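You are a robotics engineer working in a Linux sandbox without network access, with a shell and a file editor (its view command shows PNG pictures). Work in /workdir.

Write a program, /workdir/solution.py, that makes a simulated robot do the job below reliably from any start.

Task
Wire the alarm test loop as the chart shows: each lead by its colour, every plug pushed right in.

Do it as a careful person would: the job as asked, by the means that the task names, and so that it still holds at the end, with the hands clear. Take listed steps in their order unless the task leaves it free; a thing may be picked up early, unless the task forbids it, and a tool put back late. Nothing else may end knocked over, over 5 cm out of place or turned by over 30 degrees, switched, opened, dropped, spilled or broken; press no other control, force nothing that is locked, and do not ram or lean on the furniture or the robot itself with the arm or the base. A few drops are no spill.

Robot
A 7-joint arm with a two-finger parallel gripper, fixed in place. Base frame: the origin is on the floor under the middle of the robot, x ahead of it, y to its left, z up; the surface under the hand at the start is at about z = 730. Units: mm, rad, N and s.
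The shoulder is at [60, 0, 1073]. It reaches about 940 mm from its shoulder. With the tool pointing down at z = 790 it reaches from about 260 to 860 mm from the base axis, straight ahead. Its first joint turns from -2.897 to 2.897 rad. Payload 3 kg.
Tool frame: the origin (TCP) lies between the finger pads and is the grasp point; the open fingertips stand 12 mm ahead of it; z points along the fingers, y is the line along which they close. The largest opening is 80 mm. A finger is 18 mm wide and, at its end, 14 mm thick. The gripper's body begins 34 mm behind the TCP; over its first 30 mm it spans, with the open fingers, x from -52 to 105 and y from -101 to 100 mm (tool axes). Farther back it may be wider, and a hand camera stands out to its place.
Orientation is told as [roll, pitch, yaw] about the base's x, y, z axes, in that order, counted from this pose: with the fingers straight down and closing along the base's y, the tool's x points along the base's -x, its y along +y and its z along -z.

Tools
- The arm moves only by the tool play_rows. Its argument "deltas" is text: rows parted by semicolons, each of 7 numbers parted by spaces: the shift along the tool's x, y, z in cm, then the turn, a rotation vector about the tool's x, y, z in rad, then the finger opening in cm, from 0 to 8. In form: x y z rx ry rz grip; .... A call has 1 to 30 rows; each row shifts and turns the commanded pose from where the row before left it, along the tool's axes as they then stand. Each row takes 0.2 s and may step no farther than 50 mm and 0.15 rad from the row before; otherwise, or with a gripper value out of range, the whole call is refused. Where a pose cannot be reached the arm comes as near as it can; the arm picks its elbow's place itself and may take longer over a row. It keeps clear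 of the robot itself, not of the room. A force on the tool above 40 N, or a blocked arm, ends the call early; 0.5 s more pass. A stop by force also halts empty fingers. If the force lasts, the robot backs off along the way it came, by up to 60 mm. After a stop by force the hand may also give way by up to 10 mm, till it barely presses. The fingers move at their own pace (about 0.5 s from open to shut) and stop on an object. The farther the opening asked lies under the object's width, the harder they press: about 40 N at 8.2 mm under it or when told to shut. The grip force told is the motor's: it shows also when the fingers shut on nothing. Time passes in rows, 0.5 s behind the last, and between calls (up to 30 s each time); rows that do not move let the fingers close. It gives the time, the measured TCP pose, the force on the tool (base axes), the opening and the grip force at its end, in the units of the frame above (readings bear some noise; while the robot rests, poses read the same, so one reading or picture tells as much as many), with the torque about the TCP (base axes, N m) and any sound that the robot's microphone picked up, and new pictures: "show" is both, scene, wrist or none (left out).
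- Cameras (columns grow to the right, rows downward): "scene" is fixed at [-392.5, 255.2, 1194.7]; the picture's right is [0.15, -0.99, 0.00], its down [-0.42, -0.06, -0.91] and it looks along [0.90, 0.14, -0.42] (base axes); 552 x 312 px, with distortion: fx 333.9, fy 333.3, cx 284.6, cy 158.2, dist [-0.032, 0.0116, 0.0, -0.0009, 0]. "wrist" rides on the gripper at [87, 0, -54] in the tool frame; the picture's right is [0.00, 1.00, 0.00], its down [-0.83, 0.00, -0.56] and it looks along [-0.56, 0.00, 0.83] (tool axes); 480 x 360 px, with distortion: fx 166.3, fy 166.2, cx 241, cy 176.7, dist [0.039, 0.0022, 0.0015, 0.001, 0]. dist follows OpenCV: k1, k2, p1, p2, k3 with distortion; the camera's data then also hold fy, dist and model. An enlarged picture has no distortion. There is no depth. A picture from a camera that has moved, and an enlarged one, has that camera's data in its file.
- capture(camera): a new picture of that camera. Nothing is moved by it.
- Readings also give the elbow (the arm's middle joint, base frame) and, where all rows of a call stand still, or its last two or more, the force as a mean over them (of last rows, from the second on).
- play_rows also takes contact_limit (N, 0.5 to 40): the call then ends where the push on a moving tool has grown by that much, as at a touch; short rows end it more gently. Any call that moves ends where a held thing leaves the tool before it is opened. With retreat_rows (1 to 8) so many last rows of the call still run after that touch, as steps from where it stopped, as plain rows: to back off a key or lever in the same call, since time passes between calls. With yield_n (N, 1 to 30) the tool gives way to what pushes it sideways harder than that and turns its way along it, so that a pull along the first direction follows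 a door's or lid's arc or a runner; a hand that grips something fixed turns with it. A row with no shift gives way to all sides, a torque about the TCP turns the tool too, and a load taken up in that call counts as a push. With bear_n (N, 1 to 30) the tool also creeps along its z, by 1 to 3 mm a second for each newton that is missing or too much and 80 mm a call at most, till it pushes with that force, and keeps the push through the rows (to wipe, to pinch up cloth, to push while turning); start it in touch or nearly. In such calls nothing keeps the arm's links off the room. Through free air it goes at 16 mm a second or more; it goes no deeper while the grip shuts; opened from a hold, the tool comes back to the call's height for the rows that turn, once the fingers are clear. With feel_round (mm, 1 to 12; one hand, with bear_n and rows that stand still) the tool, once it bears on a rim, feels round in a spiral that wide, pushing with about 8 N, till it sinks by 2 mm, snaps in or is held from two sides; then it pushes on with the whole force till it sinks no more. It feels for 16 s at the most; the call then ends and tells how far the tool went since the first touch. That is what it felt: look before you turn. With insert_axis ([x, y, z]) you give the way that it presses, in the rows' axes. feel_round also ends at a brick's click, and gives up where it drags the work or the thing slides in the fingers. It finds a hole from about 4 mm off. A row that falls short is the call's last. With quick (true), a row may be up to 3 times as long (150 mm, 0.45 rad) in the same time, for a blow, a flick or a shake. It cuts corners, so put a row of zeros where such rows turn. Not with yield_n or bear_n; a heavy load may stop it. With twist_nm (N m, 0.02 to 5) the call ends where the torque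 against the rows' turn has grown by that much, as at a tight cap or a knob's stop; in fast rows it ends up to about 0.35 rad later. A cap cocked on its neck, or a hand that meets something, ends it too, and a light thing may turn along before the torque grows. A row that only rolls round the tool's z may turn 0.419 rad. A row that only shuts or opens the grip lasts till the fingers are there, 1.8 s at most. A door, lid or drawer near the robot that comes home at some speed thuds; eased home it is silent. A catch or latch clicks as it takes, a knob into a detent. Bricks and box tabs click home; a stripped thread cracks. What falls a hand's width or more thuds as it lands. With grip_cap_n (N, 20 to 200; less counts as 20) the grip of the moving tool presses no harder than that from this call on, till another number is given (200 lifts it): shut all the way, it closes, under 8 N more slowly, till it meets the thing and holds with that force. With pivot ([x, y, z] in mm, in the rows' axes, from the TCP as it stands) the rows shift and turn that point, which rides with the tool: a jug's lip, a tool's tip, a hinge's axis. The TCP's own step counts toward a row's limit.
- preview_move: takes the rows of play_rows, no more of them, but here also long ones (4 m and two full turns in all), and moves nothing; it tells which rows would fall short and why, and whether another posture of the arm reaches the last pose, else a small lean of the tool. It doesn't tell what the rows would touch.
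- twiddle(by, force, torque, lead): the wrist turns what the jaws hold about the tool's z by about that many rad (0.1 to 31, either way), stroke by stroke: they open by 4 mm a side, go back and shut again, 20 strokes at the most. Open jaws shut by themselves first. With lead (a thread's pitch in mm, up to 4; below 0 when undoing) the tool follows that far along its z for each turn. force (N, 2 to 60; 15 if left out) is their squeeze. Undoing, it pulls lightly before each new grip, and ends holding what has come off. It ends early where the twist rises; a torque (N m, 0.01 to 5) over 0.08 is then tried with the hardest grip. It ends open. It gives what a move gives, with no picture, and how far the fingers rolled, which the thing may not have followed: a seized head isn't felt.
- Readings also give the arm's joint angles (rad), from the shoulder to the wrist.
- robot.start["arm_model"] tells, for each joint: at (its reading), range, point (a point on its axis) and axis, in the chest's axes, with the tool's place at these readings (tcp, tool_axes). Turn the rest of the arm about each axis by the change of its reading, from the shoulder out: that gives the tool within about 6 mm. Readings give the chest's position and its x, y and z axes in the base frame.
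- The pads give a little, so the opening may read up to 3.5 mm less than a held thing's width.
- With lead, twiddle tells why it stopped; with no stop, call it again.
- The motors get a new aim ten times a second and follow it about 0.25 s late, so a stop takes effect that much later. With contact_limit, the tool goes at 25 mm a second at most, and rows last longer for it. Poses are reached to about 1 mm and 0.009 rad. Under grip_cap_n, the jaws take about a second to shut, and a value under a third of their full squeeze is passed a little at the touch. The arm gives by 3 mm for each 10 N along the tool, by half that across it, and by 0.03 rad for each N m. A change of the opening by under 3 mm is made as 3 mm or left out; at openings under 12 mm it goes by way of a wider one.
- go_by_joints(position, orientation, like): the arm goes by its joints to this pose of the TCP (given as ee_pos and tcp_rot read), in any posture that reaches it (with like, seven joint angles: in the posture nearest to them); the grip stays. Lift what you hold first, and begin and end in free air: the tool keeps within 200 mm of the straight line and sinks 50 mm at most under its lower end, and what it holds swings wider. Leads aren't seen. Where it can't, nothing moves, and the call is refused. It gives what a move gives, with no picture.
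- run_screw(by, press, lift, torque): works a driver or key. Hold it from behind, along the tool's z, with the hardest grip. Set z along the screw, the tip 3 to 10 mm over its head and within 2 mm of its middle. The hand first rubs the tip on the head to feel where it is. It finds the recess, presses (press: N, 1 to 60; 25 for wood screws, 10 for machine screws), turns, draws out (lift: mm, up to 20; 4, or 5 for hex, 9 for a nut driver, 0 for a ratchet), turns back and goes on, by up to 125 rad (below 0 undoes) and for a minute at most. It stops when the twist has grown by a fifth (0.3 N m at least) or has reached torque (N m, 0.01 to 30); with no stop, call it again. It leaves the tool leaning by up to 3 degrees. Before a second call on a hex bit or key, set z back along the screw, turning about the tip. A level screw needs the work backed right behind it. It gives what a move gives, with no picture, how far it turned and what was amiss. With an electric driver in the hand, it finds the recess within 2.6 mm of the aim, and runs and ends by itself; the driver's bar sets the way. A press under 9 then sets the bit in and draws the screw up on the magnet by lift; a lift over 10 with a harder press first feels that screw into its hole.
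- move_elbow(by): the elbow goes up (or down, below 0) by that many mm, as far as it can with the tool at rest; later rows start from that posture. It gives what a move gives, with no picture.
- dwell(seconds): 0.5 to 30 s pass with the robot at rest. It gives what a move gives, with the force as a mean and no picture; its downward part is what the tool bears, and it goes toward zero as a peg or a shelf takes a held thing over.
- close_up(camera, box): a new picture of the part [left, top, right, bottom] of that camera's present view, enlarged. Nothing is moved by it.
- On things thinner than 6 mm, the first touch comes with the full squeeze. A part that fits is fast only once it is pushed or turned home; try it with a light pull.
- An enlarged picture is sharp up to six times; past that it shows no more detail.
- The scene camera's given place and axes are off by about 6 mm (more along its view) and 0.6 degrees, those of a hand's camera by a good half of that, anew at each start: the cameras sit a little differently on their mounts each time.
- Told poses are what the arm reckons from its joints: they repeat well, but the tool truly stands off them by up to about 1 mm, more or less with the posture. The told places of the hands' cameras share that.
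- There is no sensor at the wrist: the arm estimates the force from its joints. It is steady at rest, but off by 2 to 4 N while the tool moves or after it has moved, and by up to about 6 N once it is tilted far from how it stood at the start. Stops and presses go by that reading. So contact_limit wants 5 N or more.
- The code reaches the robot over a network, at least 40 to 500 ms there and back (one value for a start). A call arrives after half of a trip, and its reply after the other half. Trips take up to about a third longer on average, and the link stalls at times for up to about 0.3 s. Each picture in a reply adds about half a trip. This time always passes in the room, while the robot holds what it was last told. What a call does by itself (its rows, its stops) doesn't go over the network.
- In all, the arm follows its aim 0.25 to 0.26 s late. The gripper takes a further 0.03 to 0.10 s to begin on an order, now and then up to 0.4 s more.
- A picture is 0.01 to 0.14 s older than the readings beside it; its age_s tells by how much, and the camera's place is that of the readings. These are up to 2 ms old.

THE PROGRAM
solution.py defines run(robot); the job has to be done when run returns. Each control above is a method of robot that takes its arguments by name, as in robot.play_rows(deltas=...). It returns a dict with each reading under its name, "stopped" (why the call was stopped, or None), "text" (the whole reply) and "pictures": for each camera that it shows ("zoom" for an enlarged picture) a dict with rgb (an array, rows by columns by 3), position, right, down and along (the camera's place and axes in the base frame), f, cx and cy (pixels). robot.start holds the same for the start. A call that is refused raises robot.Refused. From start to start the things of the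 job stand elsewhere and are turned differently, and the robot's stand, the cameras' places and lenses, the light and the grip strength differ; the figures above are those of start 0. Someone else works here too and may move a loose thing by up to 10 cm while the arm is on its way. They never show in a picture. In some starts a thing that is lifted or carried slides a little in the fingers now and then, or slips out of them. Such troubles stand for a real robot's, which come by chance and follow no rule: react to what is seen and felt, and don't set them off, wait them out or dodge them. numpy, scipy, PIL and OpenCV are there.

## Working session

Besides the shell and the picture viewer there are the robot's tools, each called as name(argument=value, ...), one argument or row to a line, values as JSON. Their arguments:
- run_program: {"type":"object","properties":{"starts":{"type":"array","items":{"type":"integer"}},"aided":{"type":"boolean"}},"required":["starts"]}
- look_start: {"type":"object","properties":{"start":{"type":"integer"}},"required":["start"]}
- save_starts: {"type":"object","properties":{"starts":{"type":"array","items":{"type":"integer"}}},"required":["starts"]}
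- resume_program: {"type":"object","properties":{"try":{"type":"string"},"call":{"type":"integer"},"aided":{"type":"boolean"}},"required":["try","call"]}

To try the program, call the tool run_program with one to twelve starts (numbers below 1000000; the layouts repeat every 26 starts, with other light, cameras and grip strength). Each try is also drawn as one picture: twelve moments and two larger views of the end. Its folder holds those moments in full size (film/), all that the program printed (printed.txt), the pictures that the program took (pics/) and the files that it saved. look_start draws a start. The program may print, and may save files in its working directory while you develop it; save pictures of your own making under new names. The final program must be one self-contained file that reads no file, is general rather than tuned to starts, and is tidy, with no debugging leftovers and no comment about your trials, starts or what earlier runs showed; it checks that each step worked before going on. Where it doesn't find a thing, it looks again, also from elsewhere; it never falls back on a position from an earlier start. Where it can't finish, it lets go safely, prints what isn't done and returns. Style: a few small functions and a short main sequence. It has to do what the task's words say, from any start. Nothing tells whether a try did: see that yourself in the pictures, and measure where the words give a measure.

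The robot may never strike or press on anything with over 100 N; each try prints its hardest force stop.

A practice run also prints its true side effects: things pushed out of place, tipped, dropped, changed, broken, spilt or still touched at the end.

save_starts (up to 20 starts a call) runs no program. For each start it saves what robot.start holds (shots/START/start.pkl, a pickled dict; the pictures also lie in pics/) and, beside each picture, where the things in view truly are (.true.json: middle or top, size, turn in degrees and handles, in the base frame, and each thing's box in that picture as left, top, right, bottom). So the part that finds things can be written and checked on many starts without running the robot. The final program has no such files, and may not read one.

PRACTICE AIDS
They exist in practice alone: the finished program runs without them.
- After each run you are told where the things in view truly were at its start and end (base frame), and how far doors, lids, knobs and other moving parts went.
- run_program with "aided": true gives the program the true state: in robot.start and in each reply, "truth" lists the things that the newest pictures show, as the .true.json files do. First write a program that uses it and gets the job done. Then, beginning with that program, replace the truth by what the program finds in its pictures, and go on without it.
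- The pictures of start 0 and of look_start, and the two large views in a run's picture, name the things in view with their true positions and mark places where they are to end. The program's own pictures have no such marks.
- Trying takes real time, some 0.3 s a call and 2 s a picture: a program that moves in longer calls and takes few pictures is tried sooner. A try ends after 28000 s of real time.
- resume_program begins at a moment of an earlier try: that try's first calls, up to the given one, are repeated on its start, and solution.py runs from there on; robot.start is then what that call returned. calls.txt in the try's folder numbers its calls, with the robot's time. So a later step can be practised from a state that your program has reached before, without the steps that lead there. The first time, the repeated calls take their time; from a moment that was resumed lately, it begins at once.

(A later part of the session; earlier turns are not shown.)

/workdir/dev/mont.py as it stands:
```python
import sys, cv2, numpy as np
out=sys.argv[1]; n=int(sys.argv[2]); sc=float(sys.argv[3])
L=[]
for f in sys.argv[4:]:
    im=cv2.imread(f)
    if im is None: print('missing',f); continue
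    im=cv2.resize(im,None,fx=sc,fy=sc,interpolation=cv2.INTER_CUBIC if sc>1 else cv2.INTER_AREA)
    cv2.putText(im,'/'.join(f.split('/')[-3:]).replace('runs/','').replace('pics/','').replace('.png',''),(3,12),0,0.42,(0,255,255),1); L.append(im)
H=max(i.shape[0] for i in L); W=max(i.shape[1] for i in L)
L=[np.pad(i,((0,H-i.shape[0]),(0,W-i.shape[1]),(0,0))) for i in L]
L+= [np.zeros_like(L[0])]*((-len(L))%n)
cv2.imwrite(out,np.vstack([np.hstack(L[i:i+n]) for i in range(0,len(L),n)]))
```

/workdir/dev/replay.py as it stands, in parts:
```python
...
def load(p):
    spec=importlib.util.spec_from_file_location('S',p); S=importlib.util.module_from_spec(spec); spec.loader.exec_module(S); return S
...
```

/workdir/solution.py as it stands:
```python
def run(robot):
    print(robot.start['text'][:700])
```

```bash
cd /workdir && cp dev/final_c.py solution.py && cat > dev/classes.py <<'EOF'
import sys,glob,json
# for each run: the moves between surveys that looked at a plug, and how they went on
for d in sorted(sum([glob.glob('runs/%s_start*'%r) for r in sys.argv[1:]],[])):
    calls=[l.split() for l in open(d+'/calls.txt')]
    pics=sorted(glob.glob(d+'/pics/*.png'),key=lambda p:int(p.split('/')[-1].split('_')[0]))
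    pics=iter([p for p in pics if not p.split('/')[-1].startswith('000')])
    seq=[];prev=0
    for c in calls:
        t=float(c[1]); k={'play_rows':'r','go_by_joints':'J'}.get(c[3]); p=None
        if k is None:
            p=next(pics); j=json.load(open(p[:-3]+'json'))
            k='S' if abs(j['f']/166-1.6)<0.15 and j['position'][2]>960 and j['along'][2]<-0.85 else 'A' if j['f']/166>4.25 else 'H' if j['f']/166>3.7 else '.'
        seq.append((k,int(c[0]),t-prev,p)); prev=t
    idx=[i for i,s in enumerate(seq) if s[0]=='S']
    off=0; out=[]
    for a,b in zip(idx[2::3],idx[3::3]):
        seg=seq[a+1:b]; ks=''.join(s[0] for s in seg)
        if 'A' not in ks and 'H' not in ks: continue
        if 'H' in ks:
            after=seg[ks.rindex('H')+1:]
            ds=[round(s[2]) for s in after[:-1]]
            ok=len(ds)>10 and max(ds[2:-1])<=3
            if not ok or 'A' not in ks: out.append('%s@%d %s %s'%(ks.replace('r','').replace('J',''),seg[ks.rindex('H')][1],'ok' if ok else ds,seg[ks.rindex('H')][3].split('/')[-1][:3]))
        else:
            after=seg[ks.index('A')+1:]; ds=[round(s[2]) for s in after[:-1]]
            if len(ds)<=4: off+=1
            elif not (len(ds)>=12 and ds[3]>12 and sum(ds)>52): out.append('A@%d %s'%(seg[ks.index('A')][1],ds))
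    print(d[5:],'off',off,'; '.join(out))
EOF
python3 dev/classes.py 045 046 047
```

```text
045_start4004 off 0 H@252 ok 291
045_start4005 off 0 AH@352 [2, 3, 2, 6, 1, 1, 1, 1, 1, 1, 1, 1, 1, 1, 2] 397
045_start4006 off 0 AH@250 [2, 4, 1, 1, 1, 1, 1, 2, 1, 2] 290
045_start4007 off 0 AH@119 [2, 4, 1, 4, 1, 1, 1, 1, 1, 1, 1, 1, 1, 1, 1, 1, 1, 2] 146
045_start4008 off 0 AH@121 [2, 3, 1, 4, 1, 1, 1, 1, 1, 1, 1, 1, 1, 2] 151; AH@310 [2, 4, 2, 4, 1, 1, 1, 1, 1, 1, 1, 1, 1, 1, 2] 356; H@344 [2, 3, 1, 4, 1, 1, 1, 1, 1, 1, 1, 1, 1, 1, 1, 1, 1, 2] 392
045_start4009 off 0 AH@288 [2, 6, 4, 1, 3, 1, 6] 331
045_start4010 off 0 AH@203 [2, 4, 2, 6, 2, 1, 2, 1, 2, 1, 1, 2, 1, 2, 1, 2] 243
045_start4011 off 0 
045_start4012 off 0 A@188 [4, 1, 4, 2, 4, 1, 3, 1, 6]; AH@310 [2, 3, 1, 4, 1, 1, 1, 1, 1, 1, 1, 1, 1, 1, 2] 352
045_start4013 off 0 AH@232 [3, 3, 1, 7, 1, 1, 1, 1, 1, 1, 1, 1, 1, 1, 1, 1, 1, 1, 1, 1, 1, 1, 1, 1, 1, 2, 1, 2] 274
045_start4014 off 0 AH@313 [2, 3, 1, 6, 1, 1, 1, 1, 1, 1, 1, 1, 1, 1, 2] 355
045_start4015 off 0 
046_start4016 off 0 AH@121 [3, 18, 7, 1, 6, 6, 4, 1, 3, 1, 6] 147; AH@215 [2, 3, 1, 4, 1, 1, 1, 1, 1, 1, 1, 1, 1, 2] 253; AH@296 [2, 3, 1, 4, 1, 1, 1, 1, 1, 1, 1, 1, 1, 1, 2] 340
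046_start4017 off 0 AH@362 [3, 19, 5, 6, 6, 4, 1, 3, 1, 6] 409; AH@391 [2, 2, 1, 4, 1, 1, 1, 1, 1, 1, 1, 1, 1, 1, 2] 440
046_start4018 off 2 AH@245 [2, 2, 1, 4, 1, 1, 1, 1, 1, 1, 1, 1, 1, 1, 1, 1, 1, 1, 1, 1, 1, 2] 283
046_start4019 off 0 AH@294 [2, 7, 4, 1, 3, 1, 6] 338
046_start4020 off 13 AH@150 [2, 3, 1, 6, 1, 1, 1, 1, 1, 1, 1, 1, 1, 1, 1, 1, 1, 1, 1, 1, 1, 2] 179; AH@192 [2, 2, 1, 4, 1, 1, 1, 1, 1, 1, 1, 1, 1, 1, 2] 226
046_start4021 off 0 
046_start4022 off 1 AH@77 [2, 3, 1, 4, 1, 1, 1, 1, 1, 1, 1, 1, 1, 1, 1, 2] 100; AH@176 [2, 7, 4, 2, 3, 1, 6] 211; H@407 ok 456; AH@437 [2, 6, 4, 1, 3, 1, 6] 487; AH@460 [2, 6, 4, 2, 3, 1, 6] 511; AH@483 [2, 6, 4, 1, 3, 1, 6] 535; H@510 ok 564
046_start4023 off 2 AH@56 [2, 2, 1, 4, 1, 1, 1, 1, 1, 1, 1, 1, 1, 1, 2] 074; A@378 [4, 1, 4, 6, 7, 3, 1, 3, 2, 6]
046_start4024 off 0 AH@183 [2, 3, 1, 4, 1, 1, 1, 1, 1, 1, 1, 1, 2, 1, 2] 219
046_start4025 off 1 AH@264 [2, 3, 1, 4, 1, 1, 1, 1, 1, 1, 1, 1, 1, 2] 306
046_start4026 off 0 
046_start4027 off 0 AH@72 [2, 3, 1, 6, 1, 1, 1, 1, 1, 1, 1, 1, 1, 1, 2] 094
047_start4028 off 0 AH@141 [2, 3, 1, 5, 1, 1, 1, 1, 1, 1, 1, 1, 1, 2, 1, 2] 173
047_start4029 off 0 AH@79 [2, 2, 1, 4, 1, 1, 1, 1, 1, 1, 1, 1, 2, 1, 2] 104
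047_start5024 off 0 AH@205 [2, 3, 1, 6, 1, 1, 1, 1, 1, 1, 1, 1, 1, 1, 2] 244
047_start5030 off 0 AH@73 [3, 17, 4, 6, 6, 4, 1, 3, 1, 6] 093; AH@166 [2, 3, 1, 4, 1, 1, 1, 1, 1, 1, 1, 1, 1, 1, 2] 200
047_start5031 off 0 AH@365 [4, 19, 5, 6, 6, 4, 2, 3, 2, 6] 416; H@427 ok 482
047_start5032 off 0 AH@55 [2, 3, 1, 6, 1, 1, 1, 1, 1, 1, 1, 1, 1, 1, 2] 072
047_start5033 off 0 
047_start5034 off 0 AH@68 [2, 4, 1, 1, 1, 1, 1, 2, 1, 2] 086; H@380 ok 429
047_start5035 off 0 
047_start5036 off 0 AH@234 [2, 5, 4, 1, 3, 1, 6] 271
047_start5037 off 0 
047_start5039 off 0 AH@95 [2, 4, 2, 6, 1, 1, 1, 1, 1, 1, 1, 1, 1, 1, 2] 122
```

```bash
cd /workdir && python3 dev/mont.py dev/m.png 4 0.75 runs/045_start4009/pics/331_zoom.png runs/046_start4016/pics/147_zoom.png runs/046_start4017/pics/409_zoom.png runs/046_start4019/pics/338_zoom.png runs/046_start4022/pics/{211,487,511,535}_zoom.png runs/047_start5030/pics/093_zoom.png runs/047_start5031/pics/416_zoom.png runs/047_start5036/pics/271_zoom.png runs/047_start5037/pics/$(ls runs/047_start5037/pics | grep zoom.png | sed -n 16p); sed -n '186,198p' runs/045_start4012/calls.txt | tr '\n' ';'; echo; sed -n '376,389p' runs/046_start4023/calls.txt | tr '\n' ';'; cat > solution.py <<'EOF'
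def run(robot):
    print(robot.start['stopped'], robot.start['finger_gap'], robot.start['ee_pos'], robot.start.get('heard'))
EOF
```

```text
186 362.8 s go_by_joints;187 364.2 s play_rows;188 364.2 s close_up;189 367.7 s play_rows;190 368.8 s play_rows;191 372.4 s play_rows;192 374.8 s play_rows;193 378.5 s play_rows;194 379.7 s play_rows;195 382.4 s play_rows;196 383.5 s play_rows;197 389.3 s play_rows;198 392.5 s go_by_joints;
376 855.5 s go_by_joints;377 857.0 s play_rows;378 857.3 s close_up;379 861.0 s play_rows;380 862.4 s play_rows;381 866.2 s play_rows;382 872.7 s play_rows;383 879.4 s play_rows;384 882.4 s play_rows;385 883.7 s play_rows;386 886.6 s play_rows;387 888.2 s play_rows;388 894.1 s play_rows;389 897.7 s go_by_joints;
```

View /workdir/dev/m.png

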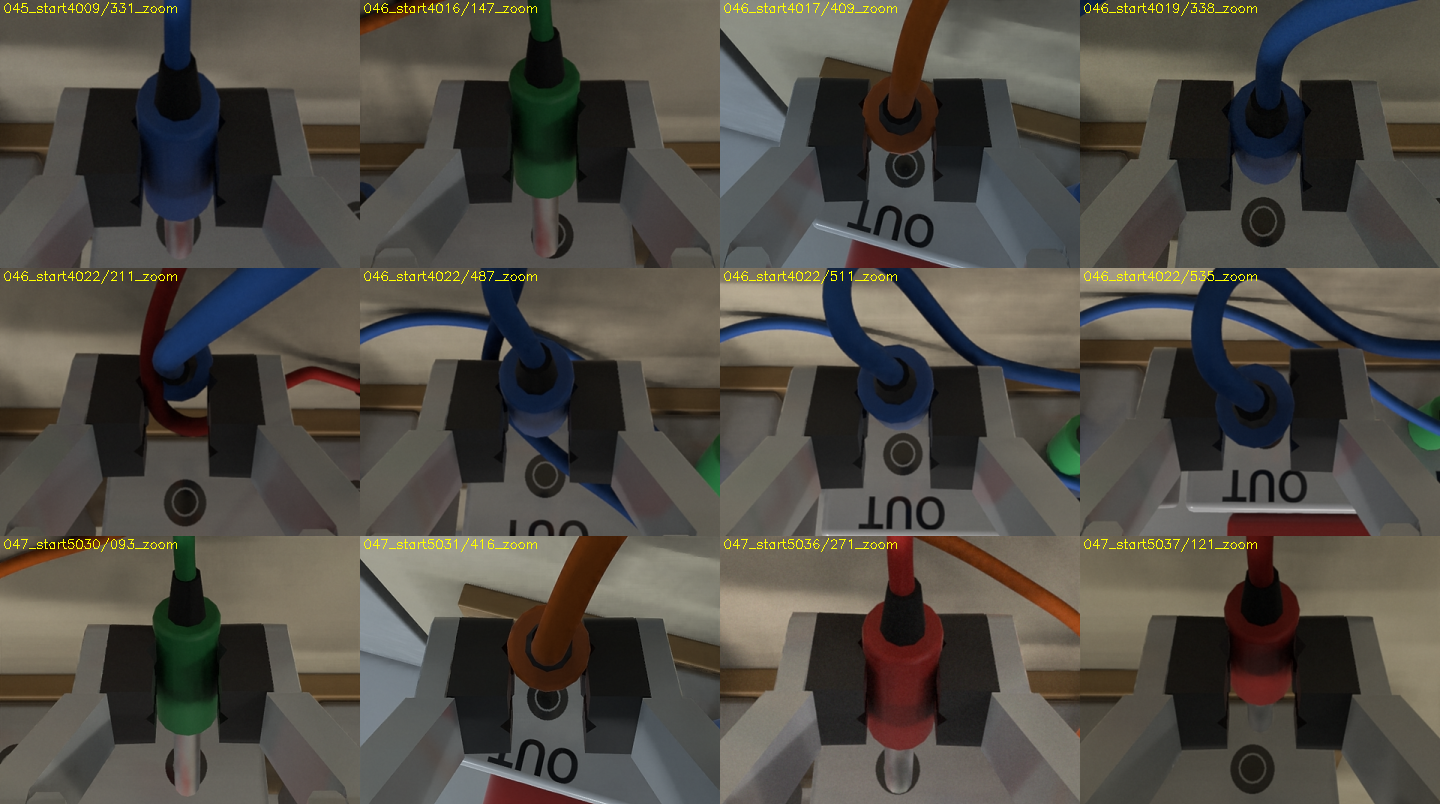

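resume_program(
  try="045_start4012",
  call=192,
)

```text
start 4012: the program ran to its end; ended at 375 s after 0 calls; force stops 0; side effects: yellow lead a is still touched; orange lead is still touched; picture: runs/050_start4012/film.png
truly, at the start (base frame, mm): red lead middle [345.0, 452.0, 733.0]; red plug middle [113.0, 408.0, 737.0], turned 101.0 degrees; red plug middle [577.0, 495.0, 737.0], turned 101.0 degrees; yellow lead middle [504.0, 294.0, 733.0]; yellow plug middle [268.0, 309.0, 737.0], turned 86.0 degrees; yellow plug middle [740.0, 280.0, 737.0], turned 86.0 degrees; green lead middle [483.0, 352.0, 733.0]; green plug middle [249.0, 383.0, 737.0], turned 83.0 degrees; green plug middle [717.0, 323.0, 737.0], turned 83.0 degrees; blue lead middle [342.0, 325.0, 733.0]; blue plug middle [106.0, 323.0, 737.0], turned 91.0 degrees; blue plug middle [578.0, 327.0, 737.0], turned 90.0 degrees; orange lead middle [492.0, 457.0, 733.0]; orange plug middle [262.0, 508.0, 737.0], turned 78.0 degrees; orange plug middle [723.0, 409.0, 737.0], turned 78.0 degrees
truly, at the end (base frame, mm): red lead middle [275.0, 423.0, 744.0]; red plug middle [115.0, 516.0, 761.0], turned 0.0 degrees; red plug middle [439.0, 516.0, 761.0], turned 180.0 degrees; yellow lead middle [321.0, 390.0, 763.0]; yellow plug middle [532.0, 403.0, 816.0], turned -64.0 degrees; yellow plug middle [173.0, 516.0, 761.0], turned -180.0 degrees; green lead middle [485.0, 365.0, 733.0]; green plug middle [252.0, 405.0, 737.0], turned 79.0 degrees; green plug middle [717.0, 326.0, 737.0], turned 82.0 degrees; blue lead middle [342.0, 325.0, 733.0]; blue plug middle [578.0, 326.0, 737.0], turned 90.0 degrees; orange lead middle [524.0, 430.0, 784.0]; orange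 plug middle [381.0, 516.0, 761.0], turned 0.0 degrees; orange plug middle [704.0, 516.0, 761.0], turned 177.0 degrees
stopped in row 8: the force on the tool changed by as much as was asked; the commanded pose now lies on the row's line, as far along as the tool got 12.7 [519.4, 397.7, 825.6] None
```

resume_program(
  try="046_start4023",
  call=382,
)

```text
start 4023: the program ran to its end; ended at 873 s after 0 calls; force stops 0; side effects: green lead a is still touched; picture: runs/051_start4023/film.png
truly, at the start (base frame, mm): red lead middle [371.0, 477.0, 733.0]; red plug middle [603.0, 466.0, 737.0], turned 96.0 degrees; yellow lead middle [467.0, 304.0, 733.0]; yellow plug middle [231.0, 294.0, 737.0], turned 93.0 degrees; yellow plug middle [703.0, 316.0, 737.0], turned 93.0 degrees; green lead middle [453.0, 381.0, 733.0]; green plug middle [217.0, 384.0, 737.0], turned 89.0 degrees; green plug middle [689.0, 380.0, 737.0], turned 89.0 degrees; blue lead middle [349.0, 332.0, 733.0]; blue plug middle [113.0, 339.0, 737.0], turned 88.0 degrees; blue plug middle [585.0, 326.0, 737.0], turned 88.0 degrees; orange lead middle [460.0, 465.0, 734.0]; orange plug middle [231.0, 473.0, 737.0], turned 70.0 degrees; orange plug middle [691.0, 505.0, 737.0], turned 95.0 degrees
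truly, at the end (base frame, mm): red lead middle [276.0, 425.0, 747.0]; red plug middle [439.0, 516.0, 761.0], turned -1.0 degrees; red plug middle [115.0, 516.0, 761.0], turned -179.0 degrees; yellow lead middle [234.0, 437.0, 842.0]; yellow plug middle [248.0, 516.0, 762.0], turned -1.0 degrees; yellow plug middle [173.0, 516.0, 761.0], turned -179.0 degrees; green lead middle [398.0, 418.0, 798.0]; green plug middle [226.0, 411.0, 942.0], turned 76.0 degrees; green plug middle [606.0, 401.0, 737.0], turned 77.0 degrees; blue lead middle [602.0, 389.0, 742.0]; blue plug middle [647.0, 516.0, 761.0], turned 0.0 degrees; blue plug middle [572.0, 516.0, 761.0], turned -180.0 degrees; orange lead middle [541.0, 427.0, 743.0]; orange plug middle [705.0, 516.0, 761.0], turned 180.0 degrees; orange plug middle [381.0, 516.0, 761.0], turned 0.0 degrees; yellow dust cap middle [-15.0, 370.0, 744.0], turned 0.0 degrees
stopped in row 8: the force on the tool changed by as much as was asked; the commanded pose now lies on the row's line, as far along as the tool got 12.3 [232.4, 409.8, 951.5] None
```

```bash
cd /workdir && cp dev/final_c.py solution.py && for d in runs/045_start* runs/046_start* runs/047_start*; do cmp solution.py $d/solution.py || echo DIFF $d; done; python3 -m py_compile solution.py && echo compiled; awk 'length>120' solution.py; python3 dev/unused.py; grep -n -i -E "open\(|pickle|truth|debug|trial|start [0-9]" solution.py; grep -n "print(" solution.py; tail -32 solution.py
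```

```text
compiled
1181:        print('Not done: %s.' % words)
            bench = self.survey(0 if self.step(bench) else (40, -30, 0, 20, -50, 0)[count % 6])
        return bench

    def firm_up(self, bench):
        """Push each plug once more: a tug on its cord may have eased it out."""
        planner = Planner(self.arm, self.row, bench, self.chance, self.failed)
        for socket, gap in bench.plugged.items():
            grasp = planner.regrasp(socket)
            if grasp:
                self.press_in(grasp, socket, gap)

    def work(self):
        """Do the job; gives what is left undone, in words."""
        if not (self.find_row() and self.find_chart()):
            return ['the sockets or the chart could not be made out, so nothing is wired']
        self.firm_up(self.wire_up())
        bench = self.wire_up()
        self.fly((-20, -130, 300), lean=5 * DEG)
        return ['the %s plug for socket %d from the left is not right in' % (COLOURS[self.chart[s]], s + 1)
                for s in self.undone(bench)]


def run(robot):
    job = Job(robot)
    try:
        left = job.work()
    except robot.Refused as refusal:
        left = ['the wiring was broken off with %d of 10 plugs in (%s)' % (len(job.fast), refusal)]
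        if job.row:
            job.put_down(np.array([0.0, -140.0, 0.0]), FACING)
    for words in left:
        print('Not done: %s.' % words)
```

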